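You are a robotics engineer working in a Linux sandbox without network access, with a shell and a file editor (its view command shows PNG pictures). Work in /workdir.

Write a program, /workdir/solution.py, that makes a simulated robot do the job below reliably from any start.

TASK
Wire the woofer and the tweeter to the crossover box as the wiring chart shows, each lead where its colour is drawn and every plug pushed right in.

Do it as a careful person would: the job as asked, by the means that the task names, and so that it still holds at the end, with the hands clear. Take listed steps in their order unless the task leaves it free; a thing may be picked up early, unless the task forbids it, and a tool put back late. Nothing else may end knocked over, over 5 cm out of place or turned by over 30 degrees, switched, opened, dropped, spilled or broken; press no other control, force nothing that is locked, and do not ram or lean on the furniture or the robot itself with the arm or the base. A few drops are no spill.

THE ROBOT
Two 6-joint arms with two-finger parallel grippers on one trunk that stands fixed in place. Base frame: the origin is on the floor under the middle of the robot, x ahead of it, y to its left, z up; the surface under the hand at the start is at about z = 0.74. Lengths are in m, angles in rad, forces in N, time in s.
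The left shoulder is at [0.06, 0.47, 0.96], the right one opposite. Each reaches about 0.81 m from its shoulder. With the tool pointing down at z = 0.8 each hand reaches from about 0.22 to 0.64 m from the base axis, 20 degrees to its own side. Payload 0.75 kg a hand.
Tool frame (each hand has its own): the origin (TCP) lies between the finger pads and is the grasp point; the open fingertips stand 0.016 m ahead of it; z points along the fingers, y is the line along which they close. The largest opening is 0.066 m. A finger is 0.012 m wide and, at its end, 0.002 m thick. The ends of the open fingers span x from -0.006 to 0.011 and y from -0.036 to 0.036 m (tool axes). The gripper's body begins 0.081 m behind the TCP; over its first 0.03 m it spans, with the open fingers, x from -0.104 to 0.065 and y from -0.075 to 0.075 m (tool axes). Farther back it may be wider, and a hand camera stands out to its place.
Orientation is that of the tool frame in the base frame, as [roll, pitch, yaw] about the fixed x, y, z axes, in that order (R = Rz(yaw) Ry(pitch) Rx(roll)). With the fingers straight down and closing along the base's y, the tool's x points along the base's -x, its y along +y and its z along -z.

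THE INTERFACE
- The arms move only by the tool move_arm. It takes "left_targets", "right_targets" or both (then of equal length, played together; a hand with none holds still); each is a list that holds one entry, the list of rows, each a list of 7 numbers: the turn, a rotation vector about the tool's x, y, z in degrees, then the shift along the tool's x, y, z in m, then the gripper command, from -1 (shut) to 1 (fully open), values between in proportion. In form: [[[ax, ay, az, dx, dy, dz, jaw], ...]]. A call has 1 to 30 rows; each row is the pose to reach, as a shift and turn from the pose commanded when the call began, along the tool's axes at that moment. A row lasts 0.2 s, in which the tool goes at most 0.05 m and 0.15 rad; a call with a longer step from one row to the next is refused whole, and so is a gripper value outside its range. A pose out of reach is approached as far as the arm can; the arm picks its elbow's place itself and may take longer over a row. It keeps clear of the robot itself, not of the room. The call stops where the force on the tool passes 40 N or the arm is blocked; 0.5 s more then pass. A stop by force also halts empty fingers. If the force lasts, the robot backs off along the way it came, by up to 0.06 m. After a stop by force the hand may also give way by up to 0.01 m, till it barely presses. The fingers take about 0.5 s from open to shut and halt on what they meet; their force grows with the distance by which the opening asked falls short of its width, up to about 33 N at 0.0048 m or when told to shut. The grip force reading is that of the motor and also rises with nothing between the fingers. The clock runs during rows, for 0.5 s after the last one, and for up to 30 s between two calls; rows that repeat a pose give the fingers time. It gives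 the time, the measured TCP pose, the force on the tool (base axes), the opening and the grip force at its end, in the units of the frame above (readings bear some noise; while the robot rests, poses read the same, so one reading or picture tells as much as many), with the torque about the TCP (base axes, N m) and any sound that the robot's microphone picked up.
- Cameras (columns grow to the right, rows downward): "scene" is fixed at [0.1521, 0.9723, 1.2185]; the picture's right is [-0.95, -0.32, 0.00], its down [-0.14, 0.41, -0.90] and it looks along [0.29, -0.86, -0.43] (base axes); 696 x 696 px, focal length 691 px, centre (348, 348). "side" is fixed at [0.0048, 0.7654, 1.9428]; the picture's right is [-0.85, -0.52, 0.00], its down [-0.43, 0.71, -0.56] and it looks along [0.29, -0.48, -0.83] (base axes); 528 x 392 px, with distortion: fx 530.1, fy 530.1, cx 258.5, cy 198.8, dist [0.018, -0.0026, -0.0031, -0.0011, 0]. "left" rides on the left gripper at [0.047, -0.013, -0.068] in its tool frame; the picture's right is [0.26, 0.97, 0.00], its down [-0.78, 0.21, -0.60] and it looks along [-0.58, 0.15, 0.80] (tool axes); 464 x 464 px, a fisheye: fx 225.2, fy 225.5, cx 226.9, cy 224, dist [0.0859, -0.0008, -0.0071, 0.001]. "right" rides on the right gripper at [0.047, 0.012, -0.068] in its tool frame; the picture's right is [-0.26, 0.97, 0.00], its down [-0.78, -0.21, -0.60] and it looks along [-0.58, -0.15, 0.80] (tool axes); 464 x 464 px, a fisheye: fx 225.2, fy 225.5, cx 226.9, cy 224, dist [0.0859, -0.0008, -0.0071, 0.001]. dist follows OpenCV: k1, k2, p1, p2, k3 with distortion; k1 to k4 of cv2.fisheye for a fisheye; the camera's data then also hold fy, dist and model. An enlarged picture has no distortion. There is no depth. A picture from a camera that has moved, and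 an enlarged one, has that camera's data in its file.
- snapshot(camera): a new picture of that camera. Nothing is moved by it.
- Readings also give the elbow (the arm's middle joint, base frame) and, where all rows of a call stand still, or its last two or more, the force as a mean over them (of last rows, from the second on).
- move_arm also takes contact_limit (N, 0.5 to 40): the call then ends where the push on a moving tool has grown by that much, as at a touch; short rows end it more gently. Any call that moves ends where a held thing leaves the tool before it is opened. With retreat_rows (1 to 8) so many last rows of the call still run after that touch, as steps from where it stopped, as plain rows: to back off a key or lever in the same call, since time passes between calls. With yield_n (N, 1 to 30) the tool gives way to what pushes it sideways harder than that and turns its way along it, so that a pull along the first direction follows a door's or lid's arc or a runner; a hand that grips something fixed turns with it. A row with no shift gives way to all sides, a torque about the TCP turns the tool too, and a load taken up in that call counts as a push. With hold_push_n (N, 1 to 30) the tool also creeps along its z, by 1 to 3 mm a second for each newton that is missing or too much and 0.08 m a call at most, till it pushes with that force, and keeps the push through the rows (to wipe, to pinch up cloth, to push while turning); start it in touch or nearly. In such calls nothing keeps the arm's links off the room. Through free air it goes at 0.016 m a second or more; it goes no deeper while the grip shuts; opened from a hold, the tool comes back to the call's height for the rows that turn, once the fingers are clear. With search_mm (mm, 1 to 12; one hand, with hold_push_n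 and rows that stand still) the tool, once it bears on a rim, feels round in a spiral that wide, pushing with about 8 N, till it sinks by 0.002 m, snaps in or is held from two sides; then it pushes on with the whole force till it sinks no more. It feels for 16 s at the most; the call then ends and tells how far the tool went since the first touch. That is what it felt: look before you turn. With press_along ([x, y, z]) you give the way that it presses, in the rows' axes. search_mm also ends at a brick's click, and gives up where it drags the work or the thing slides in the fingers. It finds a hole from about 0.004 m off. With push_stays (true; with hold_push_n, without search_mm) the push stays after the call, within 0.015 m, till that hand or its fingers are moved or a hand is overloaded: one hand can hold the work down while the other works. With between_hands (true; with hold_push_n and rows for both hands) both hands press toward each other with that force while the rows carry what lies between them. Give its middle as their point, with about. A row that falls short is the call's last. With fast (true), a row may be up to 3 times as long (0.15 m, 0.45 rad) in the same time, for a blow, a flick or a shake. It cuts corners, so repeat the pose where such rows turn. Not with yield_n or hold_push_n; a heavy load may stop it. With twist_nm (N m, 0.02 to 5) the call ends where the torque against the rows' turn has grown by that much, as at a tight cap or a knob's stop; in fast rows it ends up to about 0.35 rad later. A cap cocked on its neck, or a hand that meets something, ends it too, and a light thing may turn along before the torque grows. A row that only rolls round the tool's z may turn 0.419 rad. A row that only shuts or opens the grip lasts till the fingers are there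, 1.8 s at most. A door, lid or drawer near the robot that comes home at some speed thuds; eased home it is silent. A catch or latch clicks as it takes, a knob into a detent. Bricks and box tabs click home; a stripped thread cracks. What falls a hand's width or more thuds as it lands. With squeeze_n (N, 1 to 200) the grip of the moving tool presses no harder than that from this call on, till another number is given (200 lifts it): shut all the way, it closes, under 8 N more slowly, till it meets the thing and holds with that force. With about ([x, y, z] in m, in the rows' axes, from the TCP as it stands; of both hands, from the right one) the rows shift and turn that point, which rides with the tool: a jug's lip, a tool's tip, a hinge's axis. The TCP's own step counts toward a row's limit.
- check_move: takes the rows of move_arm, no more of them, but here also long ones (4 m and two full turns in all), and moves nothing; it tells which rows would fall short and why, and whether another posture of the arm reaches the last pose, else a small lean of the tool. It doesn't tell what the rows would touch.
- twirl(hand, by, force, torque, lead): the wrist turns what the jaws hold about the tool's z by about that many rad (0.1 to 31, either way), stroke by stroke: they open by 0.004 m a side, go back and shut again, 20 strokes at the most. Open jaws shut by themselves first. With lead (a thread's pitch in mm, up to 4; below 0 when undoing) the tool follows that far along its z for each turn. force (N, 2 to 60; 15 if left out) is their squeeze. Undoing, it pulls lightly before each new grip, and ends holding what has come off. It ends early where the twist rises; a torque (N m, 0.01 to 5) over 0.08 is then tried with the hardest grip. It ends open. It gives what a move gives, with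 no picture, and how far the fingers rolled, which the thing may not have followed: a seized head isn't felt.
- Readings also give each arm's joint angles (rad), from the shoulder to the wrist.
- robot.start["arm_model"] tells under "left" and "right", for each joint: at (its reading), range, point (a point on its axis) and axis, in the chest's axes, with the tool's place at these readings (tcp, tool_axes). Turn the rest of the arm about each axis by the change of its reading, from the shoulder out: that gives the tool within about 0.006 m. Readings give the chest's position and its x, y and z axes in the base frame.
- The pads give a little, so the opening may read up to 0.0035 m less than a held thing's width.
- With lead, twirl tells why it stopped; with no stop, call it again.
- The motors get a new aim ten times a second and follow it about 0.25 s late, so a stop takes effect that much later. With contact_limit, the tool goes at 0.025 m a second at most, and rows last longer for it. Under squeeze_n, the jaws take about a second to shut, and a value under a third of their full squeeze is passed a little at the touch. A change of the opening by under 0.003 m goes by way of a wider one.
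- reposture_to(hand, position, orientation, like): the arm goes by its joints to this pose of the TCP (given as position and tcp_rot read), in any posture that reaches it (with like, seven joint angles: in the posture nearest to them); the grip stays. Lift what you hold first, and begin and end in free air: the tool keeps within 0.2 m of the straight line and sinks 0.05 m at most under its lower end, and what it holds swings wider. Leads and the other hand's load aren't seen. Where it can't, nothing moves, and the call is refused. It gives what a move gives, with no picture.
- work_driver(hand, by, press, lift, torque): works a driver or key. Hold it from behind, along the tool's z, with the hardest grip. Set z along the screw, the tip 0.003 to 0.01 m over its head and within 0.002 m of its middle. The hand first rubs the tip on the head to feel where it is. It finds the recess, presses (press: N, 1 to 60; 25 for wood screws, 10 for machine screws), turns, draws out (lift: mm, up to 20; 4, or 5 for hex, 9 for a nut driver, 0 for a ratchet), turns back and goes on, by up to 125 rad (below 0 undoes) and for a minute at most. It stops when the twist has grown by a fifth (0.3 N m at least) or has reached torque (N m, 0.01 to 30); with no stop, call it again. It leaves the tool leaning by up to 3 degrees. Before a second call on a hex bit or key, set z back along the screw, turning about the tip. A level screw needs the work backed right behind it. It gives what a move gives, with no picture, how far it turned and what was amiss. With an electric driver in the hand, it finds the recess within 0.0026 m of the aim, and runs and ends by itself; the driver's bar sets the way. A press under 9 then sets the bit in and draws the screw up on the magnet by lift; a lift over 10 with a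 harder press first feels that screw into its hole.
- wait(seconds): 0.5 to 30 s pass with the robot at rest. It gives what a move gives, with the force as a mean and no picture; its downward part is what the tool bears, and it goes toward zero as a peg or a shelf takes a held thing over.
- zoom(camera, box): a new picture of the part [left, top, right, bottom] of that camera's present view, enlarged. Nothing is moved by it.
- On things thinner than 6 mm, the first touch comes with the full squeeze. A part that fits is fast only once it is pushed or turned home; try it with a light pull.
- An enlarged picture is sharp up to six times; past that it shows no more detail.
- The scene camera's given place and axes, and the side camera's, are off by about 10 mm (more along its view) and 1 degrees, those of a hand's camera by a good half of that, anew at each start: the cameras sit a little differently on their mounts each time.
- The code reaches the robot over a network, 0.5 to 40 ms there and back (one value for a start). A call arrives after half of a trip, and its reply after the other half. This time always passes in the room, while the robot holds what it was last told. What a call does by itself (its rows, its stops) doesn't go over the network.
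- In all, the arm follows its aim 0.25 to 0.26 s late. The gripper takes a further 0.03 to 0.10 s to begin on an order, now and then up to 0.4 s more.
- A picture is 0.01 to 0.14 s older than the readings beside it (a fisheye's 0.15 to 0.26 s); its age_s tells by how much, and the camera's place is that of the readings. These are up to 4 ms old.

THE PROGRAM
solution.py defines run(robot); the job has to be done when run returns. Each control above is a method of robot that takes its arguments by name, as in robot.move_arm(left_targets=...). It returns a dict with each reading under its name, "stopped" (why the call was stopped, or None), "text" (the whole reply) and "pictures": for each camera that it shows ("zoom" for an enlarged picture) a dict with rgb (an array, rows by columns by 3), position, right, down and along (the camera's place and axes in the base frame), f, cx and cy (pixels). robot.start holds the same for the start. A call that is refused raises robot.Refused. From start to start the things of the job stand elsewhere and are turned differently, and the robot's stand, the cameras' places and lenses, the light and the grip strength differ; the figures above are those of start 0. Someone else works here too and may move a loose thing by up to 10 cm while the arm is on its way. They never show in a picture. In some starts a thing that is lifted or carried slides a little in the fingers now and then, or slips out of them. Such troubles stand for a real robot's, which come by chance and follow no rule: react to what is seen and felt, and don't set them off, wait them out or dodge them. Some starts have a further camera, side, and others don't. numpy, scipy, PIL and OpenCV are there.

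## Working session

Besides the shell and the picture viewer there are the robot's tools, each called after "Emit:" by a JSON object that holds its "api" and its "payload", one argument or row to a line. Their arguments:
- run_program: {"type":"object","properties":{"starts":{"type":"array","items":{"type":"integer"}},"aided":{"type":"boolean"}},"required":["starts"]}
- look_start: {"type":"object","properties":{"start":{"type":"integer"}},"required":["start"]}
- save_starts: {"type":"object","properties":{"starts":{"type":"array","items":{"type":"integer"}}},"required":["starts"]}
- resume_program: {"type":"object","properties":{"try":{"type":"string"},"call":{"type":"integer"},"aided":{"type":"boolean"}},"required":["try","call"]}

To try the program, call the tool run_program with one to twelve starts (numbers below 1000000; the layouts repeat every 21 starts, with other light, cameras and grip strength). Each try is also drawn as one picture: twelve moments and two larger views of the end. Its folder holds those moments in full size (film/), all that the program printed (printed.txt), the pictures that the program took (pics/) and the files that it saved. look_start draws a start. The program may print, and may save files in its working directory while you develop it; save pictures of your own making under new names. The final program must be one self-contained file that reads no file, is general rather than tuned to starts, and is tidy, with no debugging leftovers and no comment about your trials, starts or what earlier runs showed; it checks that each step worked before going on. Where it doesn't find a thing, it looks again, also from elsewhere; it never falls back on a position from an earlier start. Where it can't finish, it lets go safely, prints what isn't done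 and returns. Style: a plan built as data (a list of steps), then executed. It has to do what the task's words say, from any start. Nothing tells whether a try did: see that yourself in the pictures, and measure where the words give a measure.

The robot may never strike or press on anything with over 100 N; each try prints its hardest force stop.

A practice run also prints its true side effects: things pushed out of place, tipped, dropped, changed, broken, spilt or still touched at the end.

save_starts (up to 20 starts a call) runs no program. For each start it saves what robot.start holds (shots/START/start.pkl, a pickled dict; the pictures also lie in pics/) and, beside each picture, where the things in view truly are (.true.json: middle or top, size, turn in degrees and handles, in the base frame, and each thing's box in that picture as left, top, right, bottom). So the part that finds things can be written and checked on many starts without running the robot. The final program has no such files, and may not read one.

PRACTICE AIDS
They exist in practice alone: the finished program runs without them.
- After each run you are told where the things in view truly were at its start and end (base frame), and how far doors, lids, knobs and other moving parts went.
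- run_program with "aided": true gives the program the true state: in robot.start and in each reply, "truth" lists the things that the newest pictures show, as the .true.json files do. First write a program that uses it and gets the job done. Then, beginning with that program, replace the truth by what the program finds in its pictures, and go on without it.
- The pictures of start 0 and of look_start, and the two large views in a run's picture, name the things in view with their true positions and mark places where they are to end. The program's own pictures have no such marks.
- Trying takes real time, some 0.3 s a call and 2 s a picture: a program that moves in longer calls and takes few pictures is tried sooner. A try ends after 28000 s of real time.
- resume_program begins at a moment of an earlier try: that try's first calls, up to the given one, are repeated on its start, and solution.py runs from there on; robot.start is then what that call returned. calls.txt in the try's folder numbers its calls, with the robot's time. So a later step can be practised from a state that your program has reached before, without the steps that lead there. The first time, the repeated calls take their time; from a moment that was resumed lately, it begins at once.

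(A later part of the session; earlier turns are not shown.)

```bash
cd /workdir/dev && cat head.txt b_arm.py c_bench.py
```

```text
"""Wires the woofer and the tweeter to the crossover box as the wiring chart shows.

The hand cameras find the sockets, the chart and the plugs. Each plug is then taken by its barrel, looked at
in the fingers, pushed into its socket till it snaps home, and looked at again once the hand has let go.
The plan is a list of steps; a step that does not work ends with the hand let go and is tried afresh.

Lengths are in m, angles in rad, forces in N; poses are 4x4 matrices in the base frame unless said otherwise.
"""



# ---------------------------------------------------------------- an arm

JOINTS = [0, 1, 3, 4, 5, 6]
FRICTION = np.array([2.5, 16, 6.5, 2, 3, 2]) * 1e-3
FRICTION_TORQUES = np.array([0.5, 1.8, 2.1, 0.25, 1.4, 0.1])
STIFFNESS = np.array([170, 265, 300, 70, 150, 30])
FULL_OPENING = 66 * MM
WRIST = 0.2
HAND_DOWN = np.diag([-1.0, 1, -1, 1])


def hand_pose(position, yaw=0.0, pitch=0.0, lean=0.0):
    """The fingers down, then pitched ahead, leant about the heading, and turned to it."""
    return level(position, yaw) @ pose(turn=(lean, 0, 0)) @ pose(turn=(0, -pitch, 0)) @ HAND_DOWN


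def shifted(T, by):
    return pose(by) @ T


def drawn_up(tool, height):
    """The tool, drawn back along its fingers till it is that much higher."""
    return tool @ pose((0, 0, height / tool[2, 2]))


def jaw_for(opening):
    return float(min(1, 2 * opening / FULL_OPENING - 1))


def between(start, goal, pace, turn_pace):
    """Even steps from start (left out) to goal."""
    shift, turn = goal[:3, 3] - start[:3, 3], turn_of(inv(start) @ goal)
    count = max(1, int(np.ceil(max(np.linalg.norm(shift) / pace, np.linalg.norm(turn) / turn_pace))))
    return [shifted(start @ pose(turn=turn * k / count), shift * k / count) for k in range(1, count + 1)]


class Arm:
    """An arm with its camera. Poses are the tool's true ones, as far as the joints' offsets are known."""

    def __init__(self, robot, side):
        self.robot, self.side = robot, side
        self.outward = 1 if side == "left" else -1
        model, chest = robot.start["arm_model"][side], np.array(robot.start["chest position"])
        self.zero = np.array(model["at"])[JOINTS]
        self.limits = np.array(model["range"])[JOINTS]
        self.points = np.array(model["point"])[JOINTS] + chest
        self.axes = unit(np.array(model["axis"])[JOINTS])
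        self.tool_zero = pose(model["tcp"] + chest, Rotation.from_matrix(np.transpose(model["tool_axes"])).as_rotvec())
        turn = Rotation.from_euler("xyz", [-36.6, 0, 90 - 14.8 * self.outward], degrees=True)
        self.mount = pose(MM * np.array([47.4, -12.5 * self.outward, -67.5]), turn.as_rotvec())
        self.lens = View(robot.start["pictures"][side], np.eye(4))
        self.offsets = np.zeros(6)
        self.sag = np.zeros(6)
        self.friction = FRICTION.copy()
        self.heading = np.zeros(6)
        self.jaw = 1.0
        self.take(robot.start)
        self.command = self.read_pose

    def forward(self, angles):
        """The tool's pose at these joint angles, and its Jacobian."""
        T, axes, points = np.eye(4), [], []
        for axis, point, angle in zip(self.axes, self.points, angles - self.zero):
            axes.append(T[:3, :3] @ axis)
            points.append(apply(T, point))
            link = pose(turn=axis * angle)
            link[:3, 3] = point - link[:3, :3] @ point
            T = T @ link
        T = T @ self.tool_zero
        return T, np.r_[np.cross(axes, T[:3, 3] - points).T, np.transpose(axes)]

    def inverse(self, goal, angles):
        """The joint angles for a pose, sought from the given ones."""
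        for _ in range(30):
            T, slope = self.forward(angles)
            miss = np.r_[goal[:3, 3] - T[:3, 3], turn_of(goal @ inv(T))]
            if np.abs(miss).max() < 1e-5:
                break
            step = np.linalg.solve(slope.T @ slope + 1e-5 * np.eye(6), slope.T @ miss)
            angles = angles + step / max(1, np.abs(step).max() / 0.4)
        return angles

    def take(self, reply):
        self.reply = reply
        turn = Rotation.from_euler("xyz", reply[self.side + "_tcp_rot"])
        self.read_pose = pose(reply[self.side + "_position"], turn.as_rotvec())
        self.read = self.inverse(self.read_pose, np.array(reply[self.side + "_joint angles"])[JOINTS])
        self.opening = reply[self.side + "_grip_width"]

    @property
    def tool(self):
        return self.forward(self.read + self.offsets)[0]

    @property
    def force(self):
        return np.array(self.reply.get(self.side + "_mean force", self.reply[self.side + "_wrist_force"]))

    @property
    def tug(self):
        """How hard something pulls at the tool, beyond what the joints' friction can show."""
        slope = self.forward(self.read)[1].T / FRICTION_TORQUES[:, None]
        shares = slope @ np.r_[self.force, self.reply[self.side + "_torque"]]
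        return np.linalg.norm(np.linalg.pinv(slope[:, :3]) @ (shares - np.clip(shares, -1, 1)))

    def send(self, commands, rest=0):
        """Plays commanded poses, then rests for so many rows."""
        path = [self.command]
        for command in commands:
            path += between(path[-1], command, 0.045, 0.135)
        path = path[1:] + path[-1:] * rest
        for first in range(0, len(path), 30):
            steps = [inv(self.command) @ T for T in path[first:first + 30]]
            rows = [[*(turn_of(T) / DEG).tolist(), *T[:3, 3].tolist(), self.jaw] for T in steps]
            self.take(self.robot.move_arm(**{self.side + "_targets": [rows]}))
            self.command = self.command @ steps[-1]
            note("send", side=self.side, command=self.command, read=self.read, reply=self.reply, n=len(rows))  #DEV
            if self.reply["stopped"]:
                self.command, self.heading = self.read_pose, np.zeros(6)
                raise Trouble(f"the {self.side} arm {self.reply['stopped']}")
            if "out of reach" in self.reply["text"]:
                self.command = self.forward(self.read + self.sag + self.heading * self.friction)[0]
                raise Trouble(f"the {self.side} arm fell short")

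    def orders(self, goals, pace):
        """The commands that lead through the goals, each joint led by as much as friction holds it back."""
        angles, at, commands = self.read + self.offsets, self.tool, []
        for goal in goals:
            for T in between(at, goal, pace, max(3 * pace, 0.03)):
                before, angles = angles, self.inverse(T, angles)
                self.heading = np.where(np.abs(angles - before) > 4e-4, np.sign(angles - before), self.heading)
                led = angles - self.offsets + self.sag + self.heading * self.friction
                commands.append(self.forward(np.clip(led, *(self.limits + (0.03, -0.03)).T))[0])
            at = goal
        return commands

    def go(self, *goals, opening=None, pace=0.03, rest=2, gain=1.0, free=True):
        """Moves along straight lines through the goals, and learns that share of how far the joints lag."""
        if opening is not None:
            self.jaw = jaw_for(opening)
        heading, read = self.heading, self.read
        self.send(self.orders(goals, pace), rest)
        if free and abs(self.force[2]) > 13:
            what = "bears on something" if self.force[2] > 0 else "is held down"
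            self.relax(self.sag)
            raise Trouble(f"the {self.side} hand {what}")
        lag = self.inverse(self.command, self.read) - self.read
        short = (lag - self.sag) * self.heading - self.friction
        if np.abs(self.read - read).max() < 0.03:
            learnt = self.friction + (heading * self.heading < 0) * short * [0.1, 0.4, 0.2, 0.1, 0.1, 0.1]
            self.friction = np.clip(learnt, FRICTION / 2, FRICTION * 1.6)
        self.sag = self.sag + gain * (lag - self.heading * self.friction - self.sag)
        note("go", side=self.side, goal=goals[-1], tool=self.tool, heading=self.heading, lag=lag, friction=self.friction, want=self.inverse(goals[-1], self.read + self.offsets) - self.offsets, read=self.read, sag=self.sag)  #DEV

    def give_way(self, load):
        """Eases the joints' lead by as much as takes this load off the tool."""
        self.sag = self.sag + self.forward(self.read)[1][:3].T @ load / STIFFNESS

    def relax(self, sag):
        """Stops pressing: the arm stays where it is, with the sag that it had in free air."""
        self.sag, self.heading = sag, np.zeros(6)
        self.send([self.forward(self.read + sag)[0]], 1)

    def posture(self, goal):
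        """The joint angles for a pose, with the elbow up and the wrist bent down."""
        way = apply(goal, (0, 0, -WRIST)) - self.points[1]
        waist = -self.outward * np.arctan2(way[1], way[0])
        roll = waist + self.outward * np.arctan2(-goal[0, 1], goal[1, 1])
        angles = self.inverse(goal, np.array([waist, 0.3, 1.5, 0, 1.1, roll]))
        return (angles + np.pi) % (2 * np.pi) - np.pi

    def strain(self, goal):
        """0 for a pose that the arm takes with ease, over 1 for one that it should not try."""
        stretch = (np.linalg.norm(apply(goal, (0, 0, -WRIST)) - self.points[1]) - 0.55) / 0.045
        if stretch > 1.3:
            return (2 * stretch) ** 2
        angles = self.posture(goal) - self.offsets
        room = np.minimum(angles - self.limits[:, 0], self.limits[:, 1] - angles).min()
        return max(0, stretch, (0.5 - angles[4]) / 0.35, (0.3 - room) / 0.25, (0.13 - room) / 0.05) ** 2

    def route(self, goal, height):
        """The poses that lead up to that height and across to above the goal, turning the way that the joints can."""
        start = self.tool
        first, last = (shifted(T, (0, 0, max(0, height - T[2, 3]))) for T in (start, goal))
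        goals = [first]
        if np.linalg.norm(turn_of(inv(start) @ goal)) > 0.6:
            for share in (0.25, 0.5, 0.75):
                goals.append(self.forward((self.read + self.offsets) * (1 - share) + self.posture(last) * share)[0])
                goals[-1][:3, 3] = first[:3, 3] * (1 - share) + last[:3, 3] * share
        return goals + [last]

    def travel(self, goal, height, opening=None, rest=2):
        """Goes up to that height, across, and down to the goal."""
        goals = self.route(goal, height)
        if apart(self.tool, goals[-1]) > 0.1 and goal[2, 3] < height - 0.02:
            self.go(*goals, opening=opening, rest=1)
            goals = []
        self.go(*goals, goal, opening=opening, rest=rest)

    def grip(self, opening):
        self.jaw = jaw_for(opening)
        self.send([self.command], 2)

    def look(self, at=None, size=0.0):
        """A new view from the hand's camera, enlarged to size about a point if one is given."""
        place = self.tool @ self.mount
        if at is None:
            picture = self.robot.snapshot(camera=self.side)["pictures"][self.side]
        else:
            half = np.clip(self.lens.focal[0] * size / 2 / np.linalg.norm(at - place[:3, 3]), 40, 150)
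            middle = np.clip(self.lens.pixels(apply(inv(place), at)), half, len(self.lens.rgb) - half)
            box = np.r_[middle - half, middle + half].round().astype(int).tolist()
            picture = self.robot.zoom(camera=self.side, box=box)["pictures"]["zoom"]
        view = View(picture, place)
        view.hidden += hull_mask(view, finger_solids(self.tool, self.opening), 1)
        note("look", side=self.side, view=view, tool=self.tool, read=self.read, opening=self.opening, mount=self.mount, offsets=self.offsets)  #DEV
        return view


# ---------------------------------------------------------------- the boxes


def upright(T):
    """The pose of a pair of sockets, set level and at its known height."""
    return level([*T[:2, 3], TABLE + SOCKET_HEIGHT], yaw_of(T))


class Sighting:
    """A pair of sockets as one arm saw it."""

    def __init__(self, arm, fit):
        self.arm, self.read, self.from_tool = arm, arm.read, inv(arm.tool) @ fit.pose
        self.distance = np.linalg.norm(self.from_tool[:3, 3])
        floor = np.diag(np.r_[[0.5 * MM] * 3, [0.15 * DEG] * 3] ** 2)
        self.weight = np.linalg.cholesky(np.linalg.inv(fit.covariance + floor)).T

    @property
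    def pose(self):
        return self.arm.forward(self.read + self.arm.offsets)[0] @ self.from_tool


def group_sightings(sightings):
    """The sightings in groups of one pair each, from left to right. The nearest ones found the groups."""
    groups = []
    for sighting in sorted(sightings, key=lambda s: s.distance):
        gaps = [abs(group[0].pose[1, 3] - sighting.pose[1, 3]) for group in groups]
        if min(gaps, default=1) < 0.06:
            groups[np.argmin(gaps)].append(sighting)
        elif min(gaps, default=1) > 0.08 and sighting.distance < 0.33 and len(groups) < 4:
            groups.append([sighting])
    return sorted(groups, key=lambda group: -group[0].pose[1, 3])


def calibrate(arms, sightings):
    """Sets the joints' offsets so that all sightings agree; gives the pairs from left to right."""
    groups = group_sightings(sightings)
    weights = np.array([s.weight for group in groups for s in group])

    def unpack(x):
        for arm, offsets in zip(arms, x[:12].reshape(2, 6)):
            arm.offsets = offsets
        return [level([px, py, TABLE + SOCKET_HEIGHT], yaw) for px, py, yaw in x[12:].reshape(-1, 3)]

    def misses(x):
        gaps = np.array([inv(pair) @ s.pose for pair, group in zip(unpack(x), groups) for s in group])
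        gaps = np.c_[gaps[:, :3, 3], Rotation.from_matrix(gaps[:, :3, :3]).as_rotvec()]
        return np.r_[np.einsum("nij,nj->ni", weights, gaps).ravel(), x[:12] / 0.03]

    first = [arm.offsets for arm in arms] + [[*g[0].pose[:2, 3], yaw_of(g[0].pose)] for g in groups]
    return unpack(least_squares(misses, np.concatenate(first), x_scale=0.01, loss="soft_l1", f_scale=2, ftol=1e-3).x)


# ---------------------------------------------------------------- holds and leads

CABLE_LENGTH = 0.33
BEND = 0.057
TAIL = 25 * MM
AJAR = 25 * MM
SEATED = pose((-FRONT, 0, 0))
HAND_BODY = MM * np.array([[x, side * y, -81] for x, y in ((-104, 25), (-20, 75), (20, 75), (65, 25)) for side in (1, -1)])


@dataclass
class Hold:
    """How the plug for a socket is taken and held."""
    cost: float
    arm: Arm
    index: int
    taken: np.ndarray  # its pose in the tool frame as meant; plug is that as last seen
    lean: float = 0.0  # its roll in the socket
    skew: float = 0.0  # how far the shutting fingers turn it on the table
    opening: float = AJAR

    def __post_init__(self):
        self.plug = self.taken

    def tool_at(self, plug):
        return plug @ pose(turn=(0, 0, self.skew)) @ inv(self.taken)


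def easiest(holds):
    return min(holds, key=lambda hold: hold.cost)


def plug_in_hand(pitch, back=2 * MM):
    """A plug's pose in the frame of a tool that takes it from the table at this pitch, so far behind its middle."""
    pad = np.array([3.4 * MM, 0, 16 * MM - (5.6 * MM - 5.2 * MM * np.sin(pitch)) / np.cos(pitch)])
    return pose(pad) @ inv(hand_pose((-back, 0, 0), pitch=pitch))


def squared_up(plug):
    """A plug's pose in the tool frame once the shut fingers have set it straight."""
    return pose(plug[:3, 3] * [1, 0, 1]) @ inv(hand_pose((0, 0, 0), pitch=np.arctan2(plug[2, 0], -plug[0, 0])))


def lying(T):
    """The pose of a plug, set flat on the table."""
    return level([*T[:2, 3], TABLE + HALF_WIDTH], yaw_of(T))


def hand_points(tool, opening):
    """Points all over the fingers and the body of a hand."""
    fingers = finger_solids(tool, opening)
    between_corners = [(share * solid[:, None] + (1 - share) * solid[None]).reshape(-1, 3)
                       for solid in fingers[:2] for share in (0.15, 0.3, 0.45)]
    return np.concatenate([*between_corners, *fingers[2:], apply(tool, HAND_BODY)])


def room_by_plugs(points, plugs):
    """The least distance from these points to the barrels of these plugs."""
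    gaps = [1.0]
    for plug in plugs:
        x, y, z = apply(inv(plug), points).T
        gaps.append(np.linalg.norm([x - np.clip(x, -0.016, 0.011), y, z], axis=0).min() - HALF_WIDTH)
    return min(gaps)


def even_curve(first, second, bulge):
    """A lead's line from the middle of one plug to that of the other, where both keep their directions."""
    t = np.linspace(0, 1, 60)[:, None]
    knots = [apply(T, (-back, 0, 0)) for T, back in ((first, TAIL), (first, bulge), (second, bulge), (second, TAIL))]
    cable = np.c_[(1 - t) ** 3, 3 * t * (1 - t) ** 2, 3 * t ** 2 * (1 - t), t ** 3] @ knots
    return np.r_[np.linspace(first[:3, 3], cable[0], 6), cable, np.linspace(cable[-1], second[:3, 3], 6)]


def swung_curve(plugged, loose, bulge):
    """The same where one plug is in its socket: the lead bends once behind that one, and swings the other into line."""
    end = apply(inv(plugged), loose[:3, 3])
    ends = np.array([-TAIL, complex(end[0], abs(end[1]))])
    middle = complex(-bulge, 0.24 * abs(end[1]))
    touches = np.angle(ends - middle) + np.arccos(np.minimum(1, BEND / np.abs(ends - middle))) * (-1, 1)
    bend = middle + BEND * np.exp(1j * np.linspace(touches[0], touches[1] - 2 * np.pi, 40))
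    line = np.r_[np.linspace(0, ends[0], 6), np.linspace(ends[0], bend[0], 25), bend, np.linspace(bend[-1], ends[1], 40)]
    return apply(plugged, np.c_[line.real, line.imag * np.copysign(1, end[1]), np.zeros(len(line))])


def lead_line(first, second):
    """Where a lead with its plugs at these poses will lie, seen from above."""
    low, high = sorted((first, second), key=lambda T: T[2, 3])
    curve, length = (swung_curve, 0.39) if high[2, 3] - low[2, 3] > 0.02 else (even_curve, 0.37)
    for bulge in np.arange(0.05, 0.3, 0.005):
        line = curve(high, low, bulge)
        if np.linalg.norm(np.diff(line, axis=0), axis=1).sum() > length:
            break
    pins = [np.linspace(end, end + TAIL * unit(end - behind), 6) for end, behind in (line[:2], line[:-3:-1])]
    return np.concatenate([line, *pins])[:, :2]


def clearance(plug, lines):
    """How far the middle of a plug is from the nearest of these lines."""
    return min((np.linalg.norm(line - plug[:2, 3], axis=1).min() for line in lines), default=1.0)


def nearness(plug, lines, reach):
    return np.exp(-(clearance(plug, lines) / reach) ** 2)


def wiring_order(chart, lies, goals):
    """The sockets in the order in which the leads get least in the way of the plugs still to be taken."""
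    ends = {colour: [index for index in range(8) if chart[index] == colour] for colour in COLOURS}

    @cache
    def hindrance(index, colour, placed):
        line = lead_line(*(goals[end] if end in placed else lies[end] for end in ends[colour]))
        near = partial(nearness, lies[index], [line])
        in_loop = cv2.pointPolygonTest(cv2.convexHull(np.float32(line)), tuple(lies[index][:2, 3]), False) > 0
        if len(placed) < 2:
            return 1.2 * near(0.04) + 0.35 * in_loop if placed else 0.5 * near(0.015)
        stretch = max(0, sum(apart(goals[index], goals[end]) for end in placed) - 0.25)
        return np.tanh(2.2 * near(0.035)) + 15 * stretch * in_loop

    @cache
    def best(done):
        choices = []
        for rank, index in enumerate(sorted(set(range(8)) - done)):
            cost = 0.02 * rank + sum(hindrance(index, colour, done & frozenset(ends[colour]))
                                     for colour in COLOURS if colour != chart[index])
            for twin in set(ends[chart[index]]) - done - {index}:
                uncrossed = (goals[index][1, 3] - lies[twin][1, 3]) * np.sign(twin - index)
                cost += 3 * max(0, apart(goals[index], lies[twin]) - 0.22) + 1.5 * np.clip(1 - uncrossed / 0.06, 0, 1.5)
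            later, order = best(done | {index})
            choices.append((cost + later, [index] + order))
        return min(choices, default=(0, []))

    return best(frozenset())[1]
```

```bash
cd /workdir/dev && sed -n 1,380p d_job.py
```

```text
# ---------------------------------------------------------------- the job

CLEAR = TABLE + 0.125
NAMES = [box + pole for box in ("woofer", "LOW", "HIGH", "tweeter") for pole in (" +", " -")]
CROSSOVER = (1, 2)
HALF_FRONTS = (0.08, 0.066, 0.066, 0.08)
BOX_TOP = 0.05
LIKELY = 0.58
AIMS = MM * np.array([[0, 0.4], [0, 1.4], [0, 0.4], [0, 2.6], [-1.5, 0.4], [1.5, 0.4], [0, -1.4]])
PATIENCE = 3000


class Job:
    """What is known of the bench, and the things that the robot does there. Sockets count from 0 at the left."""

    def __init__(self, robot):
        self.robot = robot
        self.arms = [Arm(robot, "left"), Arm(robot, "right")]
        self.working = None
        self.hold = None
        self.pairs = []
        self.chart = None
        self.loose = {colour: [] for colour in COLOURS}  # (score, pose) of the plugs on the table, the surest first
        self.missed = []  # where a plug was thought to lie and did not
        self.gaps = {}  # for each socket with a plug in it, how much of the pin shows
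        self.fumbles = Counter()
        self.grips_tried = Counter()
        self.presses = Counter()
        self.snags = Counter()
        self.crossings = Counter()
        self.laid = []  # where plugs have been laid down

    # ------------------------------------------------------------ the bench as known

    @property
    def time(self):
        return max(arm.reply["t"] for arm in self.arms)

    def socket(self, index):
        return self.pairs[index // 2] @ pose((0, SOCKET_SIDE * (1 - 2 * (index % 2)), 0))

    def plugged(self, index):
        """The pose of the plug that sticks in a socket."""
        return self.socket(index) @ pose((-self.gaps[index], 0, 0)) @ SEATED

    def plugged_solids(self):
        return [apply(self.plugged(index), solid * [1.05, 1.3, 1.3]) for index in self.gaps for solid in PLUG_SOLIDS[:2]]

    def is_home(self, index):
        """Whether a plug is right in. One that has been pressed home again gets the benefit of the doubt."""
        return self.gaps.get(index, PIN) < (1.1 if self.presses[index] else 0.65) * MM

    def sticks_out(self, index):
        return index in self.gaps and not self.is_home(index)

    def open_sockets(self, colour):
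        return [index for index in range(8) if self.chart[index] == colour and index not in self.gaps]

    def ends(self, colour):
        """The poses of a lead's plugs, as far as they are known."""
        return ([self.plugged(index) for index in self.gaps if self.chart[index] == colour]
                + [plug for score, plug in self.loose[colour] if score >= LIKELY])

    def on_bench(self, points, margin=2 * MM):
        """Which points lie on the open table, at least so far before the boxes."""
        free = (np.abs(points[:, 1]) < 0.65) & (points[:, 0] > 0.15)
        for pair in self.pairs:
            local = apply(inv(pair), points)
            free &= (local[:, 0] < -margin) | (np.abs(local[:, 1]) > 0.11 + margin)
        return free & (points[:, 0] < max(pair[0, 3] for pair in self.pairs) + 0.06)

    def room(self, points):
        """The least distance from these points to the boxes."""
        gaps = []
        for pair, half in zip(self.pairs, HALF_FRONTS):
            x, y, z = apply(inv(pair), points).T
            gaps.append(np.max([-x, np.abs(y) - half, z - BOX_TOP], 0).min())
        return min(gaps)

    # ------------------------------------------------------------ choosing holds and places

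    def socket_holds(self, index):
        """For each arm and pitch, the easiest way to push a plug into a socket; the easier ones of these."""
        holds = []
        for arm in self.arms:
            for pitch in np.array([16, 21, 26, 31, 37]) * DEG:
                in_hand, choices = plug_in_hand(pitch), []
                for lean in np.array([0, 10, 20, 28]) * DEG * -arm.outward:
                    pushed = self.socket(index) @ pose((15 * MM, 0, 0), (lean, 0, 0)) @ SEATED @ inv(in_hand)
                    strain = max(arm.strain(shifted(pushed, by)) for by in ((0, 0, 0), (-0.03, 0, 0.075)))
                    choices.append(Hold(strain + 1.2 * pitch ** 2 + 2 * lean ** 2, arm, index, in_hand, lean))
                holds.append(easiest(choices))
        return [hold for hold in holds if hold.cost < easiest(holds).cost + 0.9]

    def best_hold(self, plug, holds, skews=(-24, -12, 12, 24)):
        """Of these holds, the easiest when the plug has first to be taken from where it lies."""
        others = [other for colour in COLOURS for other in self.ends(colour) if 1e-6 < apart(other, plug) < 0.1]
        fixed = [self.plugged(index) @ pose((x, 0, 0)) for index in self.gaps for x in (4 * MM, -14 * MM)
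                 if apart(self.plugged(index), plug) < 0.15]
        ways = [(0, AJAR, 0), (0, 17 * MM, 0.25)] + [(skew * DEG, AJAR, (skew / 45) ** 2) for skew in skews]
        choices = []
        for hold in holds:
            for skew, opening, cost in ways:
                choice = replace(hold, skew=skew, opening=opening)
                tool = choice.tool_at(plug)
                points = hand_points(tool, opening)
                choice.cost += cost + 2 * max(0, 1 - min(self.room(points), room_by_plugs(points, fixed)) / (4 * MM)) ** 2
                choice.cost += 0.3 * np.clip(1 - room_by_plugs(points, others) / (3 * MM), 0, 2) ** 2
                if not choices or choice.cost < easiest(choices).cost:
                    choice.cost += 0.7 * max(hold.arm.strain(drawn_up(tool, height)) for height in (0, 0.08)) ** 1.5
                    choices.append(choice)
        return easiest(choices)

    def moving_hold(self, plug, index):
        """A hold on the barrel, the sleeve, the pin or the cable by which to move a plug; each time another one."""
        holds = {}
        for back in np.array([2, 10, 20, -22, 34]) * MM:
            choices = [Hold(pitch ** 2, arm, index, plug_in_hand(pitch, back))
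                       for arm in self.arms for pitch in np.array([3, 16, 26, 37]) * DEG]
            holds[back] = self.best_hold(plug, choices, skews=(-24, 24) * int(back == 2 * MM))
        back = min(holds, key=lambda back: holds[back].cost + 15 * abs(back) + 0.7 * self.grips_tried[index, back])
        self.grips_tried[index, back] += 1
        return holds[back]

    def free_spot(self, hold, foreseen):
        """A place to lay the plug in the hand, handy for its socket and clear of the other leads, present and foreseen."""
        colour, here = self.chart[hold.index], (hold.arm.tool @ hold.plug)[:3, 3]
        lines = [lead_line(*self.ends(other)) for other in COLOURS if other != colour and len(self.ends(other)) == 2]
        others = [plug for other in COLOURS if other != colour for _, plug in self.loose[other]]
        side, holds = 1 if hold.index == self.chart.index(colour) else -1, self.socket_holds(hold.index)

        def rough_cost(spot):
            cost = 2 * np.linalg.norm(spot[:2, 3] - here[:2]) + 2 * apart(spot, self.socket(hold.index))
            cost += 1.5 * nearness(spot, foreseen, 0.035) + sum(0.6 * nearness(spot, [line], 0.025) for line in lines)
            cost += sum(0.3 * np.exp(-(apart(spot, tried) / 0.04) ** 2) for tried in self.laid)
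            for twin in self.ends(colour):
                cost += 30 * (max(0, apart(spot, twin) - 0.25) + max(0, 0.04 - side * (spot[1, 3] - twin[1, 3])))
            return cost + hold.arm.strain(shifted(spot @ inv(hold.taken), (0, 0, 0.06)))

        def full_cost(spot):
            own = [lead_line(spot, twin) for twin in self.ends(colour)]
            covering = sum(0.6 * nearness(plug, own, 0.03) for plug in others)
            return rough_cost(spot) + covering + self.best_hold(spot, holds, skews=()).cost

        places = grid(self.socket(hold.index)[0, 3] + np.arange(-8, 0) * 0.022, here[1] + span(0.18, 0.02), [TABLE + HALF_WIDTH])
        places = places[self.on_bench(places, 0.065) & ~self.on_bench(places, 0.125)]
        spots = sorted((level(place, yaw) for place in places for yaw in span(20 * DEG, 20 * DEG)), key=rough_cost)
        return min(spots[:40], key=full_cost, default=lying(hold.arm.tool @ hold.taken))

    # ------------------------------------------------------------ getting about

    def park(self, arm):
        arm.travel(hand_pose((0.32, 0.44 * arm.outward, 0.97), pitch=10 * DEG), CLEAR + 0.03, FULL_OPENING)

    def use(self, arm):
        """Makes room for this arm."""
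        if self.working not in (None, arm):
            self.park(self.working)
        self.working = arm
        return arm

    def clear_hands(self):
        if self.working:
            self.park(self.working)
        self.working = None

    def let_go(self):
        """After a trouble: leaves the plug in its socket or lays it down, and lifts the open hand."""
        arm, hold = self.working, self.hold
        if arm is None:
            return
        try:
            if hold:
                arm.grip(0)
                if arm.opening > 2 * MM and not (hold.index in self.gaps and self.tip()[0] > 7 * MM):
                    self.gaps.pop(hold.index, None)
                    self.lay_down()
        finally:
            self.hold = None
            arm.grip(max(AJAR, arm.opening))
            arm.go(shifted(arm.tool, (-0.008, 0, max(0.01, CLEAR - arm.tool[2, 3]))), pace=0.02)

    # ------------------------------------------------------------ looking round

    def calibrate_cameras(self):
        for arm in self.arms:
            self.park(arm)
            for turn in (25, -50, 0):
                picture = self.robot.snapshot(camera=arm.side)["pictures"][arm.side]
                mount = calibrate_mount(picture, arm.mount, arm.opening)
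                if mount is not None:
                    arm.mount = mount
                    break
                arm.go(arm.tool @ pose(turn=(0, 0, turn * DEG)))
            else:
                raise Trouble(f"the {arm.side} camera does not show its fingers")

    def find_boxes(self):
        sightings = []
        for x, places in ((0.36, (0.29, 0.07)), (0.33, (0.4, 0.17))):
            for arm in self.arms:
                for y in np.multiply(places, arm.outward):
                    self.use(arm).travel(hand_pose((x, y, 0.88), pitch=42 * DEG), CLEAR, FULL_OPENING)
                    for side in (0.075, -0.075):
                        view = arm.look(np.array([0.52, y + side, TABLE + SOCKET_HEIGHT]), 0.26)
                        sightings += [Sighting(arm, fit) for fit in find_pairs(view)]
            if len(group_sightings(sightings)) == 4:
                break
        else:
            raise Trouble("the four pairs of sockets are not all in sight")
        self.pairs = calibrate(self.arms, sightings)
        for arm in self.arms[::-1]:
            for pair in self.pairs[::-arm.outward]:
                spot = pair @ hand_pose((-0.085, 0, 0.05), pitch=22 * DEG)
                if arm.strain(spot) < 1:
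                    self.use(arm).travel(spot, CLEAR)
                    sightings += [Sighting(arm, fit) for fit in find_pairs(arm.look(pair[:3, 3] - (0, 0, 0.01), 0.14))]
        self.pairs = calibrate(self.arms, sightings)
        note("pairs", pairs=self.pairs, n=len(sightings), offsets=[a.offsets for a in self.arms])  #DEV
        if len(self.pairs) != 4 or abs(apart(*self.pairs[1:3]) - 0.128) > 0.012:
            raise Trouble("the sockets seen are not those of a crossover between two speakers")

    def read_wiring(self):
        crossover = upright((self.pairs[1] + self.pairs[2]) / 2)
        for arm in sorted(self.arms, key=lambda arm: -arm.outward * crossover[1, 3]):
            for back, yaw in ((0.14, 0), (0.2, 8), (0.2, -8)):
                spot = crossover @ hand_pose((-back, -0.02 * arm.outward, 0.14), (yaw - 5 * arm.outward) * DEG, 35 * DEG)
                self.use(arm).travel(spot, CLEAR, FULL_OPENING)
                self.chart = read_chart(arm.look(apply(crossover, (0.25, 0, 0.13)), 0.48), crossover)
                if self.chart:
                    return
        raise Trouble("the wiring chart could not be read")

    def doubt(self, colour, plug):
        """What speaks against a plug there: it was missed there before, or would lie in a box, far aside or off its lead."""
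        aside = plug[0, 3] < 0.22 or not self.pairs[3][1, 3] - 0.15 < plug[1, 3] < self.pairs[0][1, 3] + 0.15
        in_box = self.room(plug[None, :3, 3]) < 3.5 * MM
        too_far = any(apart(plug, self.plugged(index)) > CABLE_LENGTH + 0.06 for index in self.gaps if self.chart[index] == colour)
        return 0.1 * sum(apart(plug, spot) < 0.02 for spot in self.missed) + 0.2 * (aside or in_box) + too_far

    def note_plugs(self, view, colours):
        """Adds what a view shows to the loose plugs."""
        view.hidden += hull_mask(view, self.plugged_solids(), 1)
        found = find_plugs(view, colours, self.on_bench)
        note("plugs", found=[(c, s, f.pose, f.share) for c, s, f in found], fits=[(f.pose, f.points, f.good, f.seen) for _, _, f in found])  #DEV
        for colour in colours:
            fresh = [(score - self.doubt(colour, fit.pose), lying(fit.pose)) for seen, score, fit in found if seen == colour]
            kept = []
            for score, plug in sorted(fresh + self.loose[colour], key=lambda entry: -entry[0]):
                if score > 0.45 and all(np.linalg.norm(apply(inv(other), plug[:3, 3]) / (3, 1, 1)) > 0.011 for _, other in kept):
                    kept.append((score, plug))
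            self.loose[colour] = kept[:len(self.open_sockets(colour))]

    def find_leads(self, colours=tuple(COLOURS), near=0.5):
        """Looks the table over, beginning near that y, till the loose plugs of these colours are found."""

        def lacking(sure):
            return [c for c in colours if sum(score > sure for score, _ in self.loose[c]) < len(self.open_sockets(c))]

        self.loose.update({colour: [] for colour in colours})
        for x, pitch, places in ((0.31, 12, (0.06, 0.24, 0.42)), (0.38, 20, (0.0, 0.15, 0.33)), (0.27, 2, (0.13, 0.33, 0.53))):
            for y in sorted(set(places) | set(np.negative(places)), key=lambda y: abs(y - near)):
                arm = self.use(self.arms[int(y < 0)])
                arm.travel(hand_pose((x, y, 0.92), pitch=pitch * DEG), CLEAR, FULL_OPENING)
                self.note_plugs(arm.look(), lacking(0.8))
                if not lacking(0.65):
                    break
            note("loose", loose=self.loose)  #DEV
            if not lacking(LIKELY):
                return
        if lacking(0):
            self.missed.clear()
            raise Trouble(f"not all {' and '.join(lacking(0))} plugs are in sight")

    def plug_for(self, index):
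        """Where the plug for a socket lies: of a lead's two, the left one goes to the left socket."""
        colour = self.chart[index]
        if len(self.loose[colour]) < len(self.open_sockets(colour)):
            self.find_leads([colour], self.socket(index)[1, 3])
        return sorted((plug for _, plug in self.loose[colour]), key=lambda T: -T[1, 3])[self.open_sockets(colour).index(index)]

    def seek_pair(self, view, own, reach):
        """The pose in a view of the pair with this number, within reach of where it was; None if it does not show."""
        pair, near, far, view = self.pairs[own], reach < 0.01, reach > 0.1, copy(view)
        plugs = self.plugged_solids()
        if self.hold:
            in_hand = [apply(self.hold.arm.tool @ self.hold.plug, solid) for solid in PLUG_SOLIDS]
            view.hidden = view.hidden + hull_mask(view, in_hand, 2)
        if near:
            view.hidden = view.hidden + hull_mask(view, plugs, 2)
        steps = span(reach, 1.5 * MM if near else 2.5 * MM)
        moves = grid(steps, steps, span(2 * MM * near, 2 * MM), span(0 if near else min(8 * reach, 0.4), 5 * DEG))
        poses = np.array([pair @ level(move[:3], move[3]) for move in moves])
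        scores = pair_scores(view, poses)
        if far and own in CROSSOVER:
            scores += 0.5 * pair_scores(view, poses @ inv(pair) @ self.pairs[3 - own])
        guess = poses[np.argmax(scores)]
        if not near:
            view.hidden = view.hidden + hull_mask(view, [apply(guess @ inv(pair), solid) for solid in plugs])
        fit = fit_pair(view, guess, [5 * MM, 5 * MM, 2 * MM, 0.5 * DEG, 0.5 * DEG, 2 * DEG])
        note("fit", what="pair", fits=[(fit.pose, fit.points, fit.good, fit.seen)], change=np.r_[(inv(pair) @ fit.pose)[:3, 3], turn_of(inv(pair) @ fit.pose)], share=fit.share, cov=fit.covariance, score=scores.max(), pose=fit.pose, index=own)  #DEV
        plain = fit.share > 0.6 and fit.good.sum() >= (22 if fit.share >= (0.7 if far else 0.85) else 45)
        as_known = fit.share > 0.4 and fit.good.sum() >= 22 and scores.max() > 0.35 and apart(pair, fit.pose) < 2 * MM
        within = np.abs(apply(inv(pair), fit.pose[:3, 3])).max() < reach + 4 * MM
        return fit.pose if (plain and within) or as_known else None

    def sight_pair(self, arm, index):
        """Finds the pair with this socket again, from farther off if need be, and goes with it if it has moved."""
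        own, known = index // 2, list(self.pairs)
        stand = inv(upright(self.pairs[own])) @ arm.tool
        for back, reach, size in ((0, 8 * MM, 0.125), (0.015, 20 * MM, 0.18), (0.1, 0.11, 0.36), (0.01, 8 * MM, 0.14)):
            pair = self.pairs[own]
            if back:
                arm.travel(shifted(upright(pair) @ stand, (-back, 0, min(back, 0.04))), CLEAR)
            view = arm.look(apply(pair, (-0.008, 0, -0.008)), size)
            found = self.seek_pair(view, own, reach)
            if found is not None:
                if own in CROSSOVER:
                    self.pairs[3 - own] = upright(found) @ inv(upright(pair)) @ self.pairs[3 - own]
                self.pairs[own] = found
                if reach < 0.1:
                    return view
        self.pairs = known
        raise Trouble(f"the socket {NAMES[index]} is not in sight")

    def measure_gap(self, view, index):
        """Notes how much of the pin still shows at a socket, or that no plug is in it. Its lead may pull it askew."""
        view.hidden += hull_mask(view, [apply(self.socket(index), ring(0, 12.5))])
        seated, depths = self.socket(index) @ SEATED, np.arange(-14, 2) * MM
        fit = track_plug(view, self.chart[index], seated, grid(depths, [0], [0]), [(0, 0, 0)],
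                         [10 * MM, 0.4 * MM, 0.4 * MM, 10 * DEG, 1.5 * DEG, 1.5 * DEG], pin=False)
        if fit.share < 0.85:
            askew = track_plug(view, self.chart[index], seated, grid(depths, span(3 * MM, MM), [0]),
                               grid([0], [0], span(8 * DEG, 4 * DEG)),
                               [10 * MM, 2 * MM, 0.4 * MM, 10 * DEG, 1.5 * DEG, 5 * DEG], pin=False)
            fit = askew if askew.share > fit.share + 0.08 else fit
        note("fit", what="gap", fits=[(fit.pose, fit.points, fit.good, fit.seen)], change=fit.change, share=fit.share, index=index)  #DEV
        if fit.share > 0.55:
            self.gaps[index] = max(0, -fit.change[0])
        elif fit.share < 0.3 or self.sticks_out(index):
            self.gaps.pop(index, None)

    def inspect(self, *indices):
        """Looks at sockets of one pair from above."""
        hold = easiest(self.socket_holds(indices[0]))
        spot = self.socket(indices[0]) @ pose(turn=(hold.lean, 0, 0)) @ SEATED @ inv(hold.plug)
        aside = np.mean([self.socket(index)[:3, 3] for index in indices], 0) - self.socket(indices[0])[:3, 3]
        self.use(hold.arm).travel(shifted(spot, aside + (-0.006, 0, 0.07)), CLEAR, FULL_OPENING)
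        view = self.sight_pair(hold.arm, indices[0])
        for index in indices:
            self.measure_gap(view, index)

    # ------------------------------------------------------------ taking a plug

    def look_down(self, taker, plug, aside):
        """Looks at the table about a plug from above and so far to its side, with the hand that is to take it if it can."""
        facing = level(plug[:3, 3], np.clip(yaw_of(plug), -0.7, 0.7))
        spots = [(arm, facing @ hand_pose((-0.08 * pitch, aside, 0.115), pitch=pitch), pitch)
                 for arm in self.arms for pitch in np.array([16, 26, 37]) * DEG]
        arm, spot, _ = min(spots, key=lambda s: s[0].strain(s[1]) + 0.7 * (s[0] is not taker) + s[2] ** 2)
        note("down", strain=arm.strain(spot), aside=aside, plug=plug)  #DEV
        if arm.strain(spot) < 4:
            self.use(arm).travel(spot, CLEAR, FULL_OPENING)
            self.note_plugs(arm.look(plug[:3, 3], 0.26), [colour for colour in COLOURS if self.open_sockets(colour)])

    def come_over(self, index):
        """Brings a hand over the plug for a socket, and gives the plug's pose as seen from there."""
        colour, holds = self.chart[index], self.socket_holds(index)
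        for _ in range(4):
            plug = self.plug_for(index)
            taker = self.best_hold(plug, holds).arm
            self.loose = {c: [(min(score, LIKELY), T) for score, T in found if apart(T, plug) > 0.05]
                          for c, found in self.loose.items()}
            for aside in (0, 0.07, -0.07):
                self.look_down(taker, plug, aside)
                if len(self.ends(colour)) == 2:
                    break
            if all(apart(T, plug) > 0.03 for _, T in self.loose[colour]):
```

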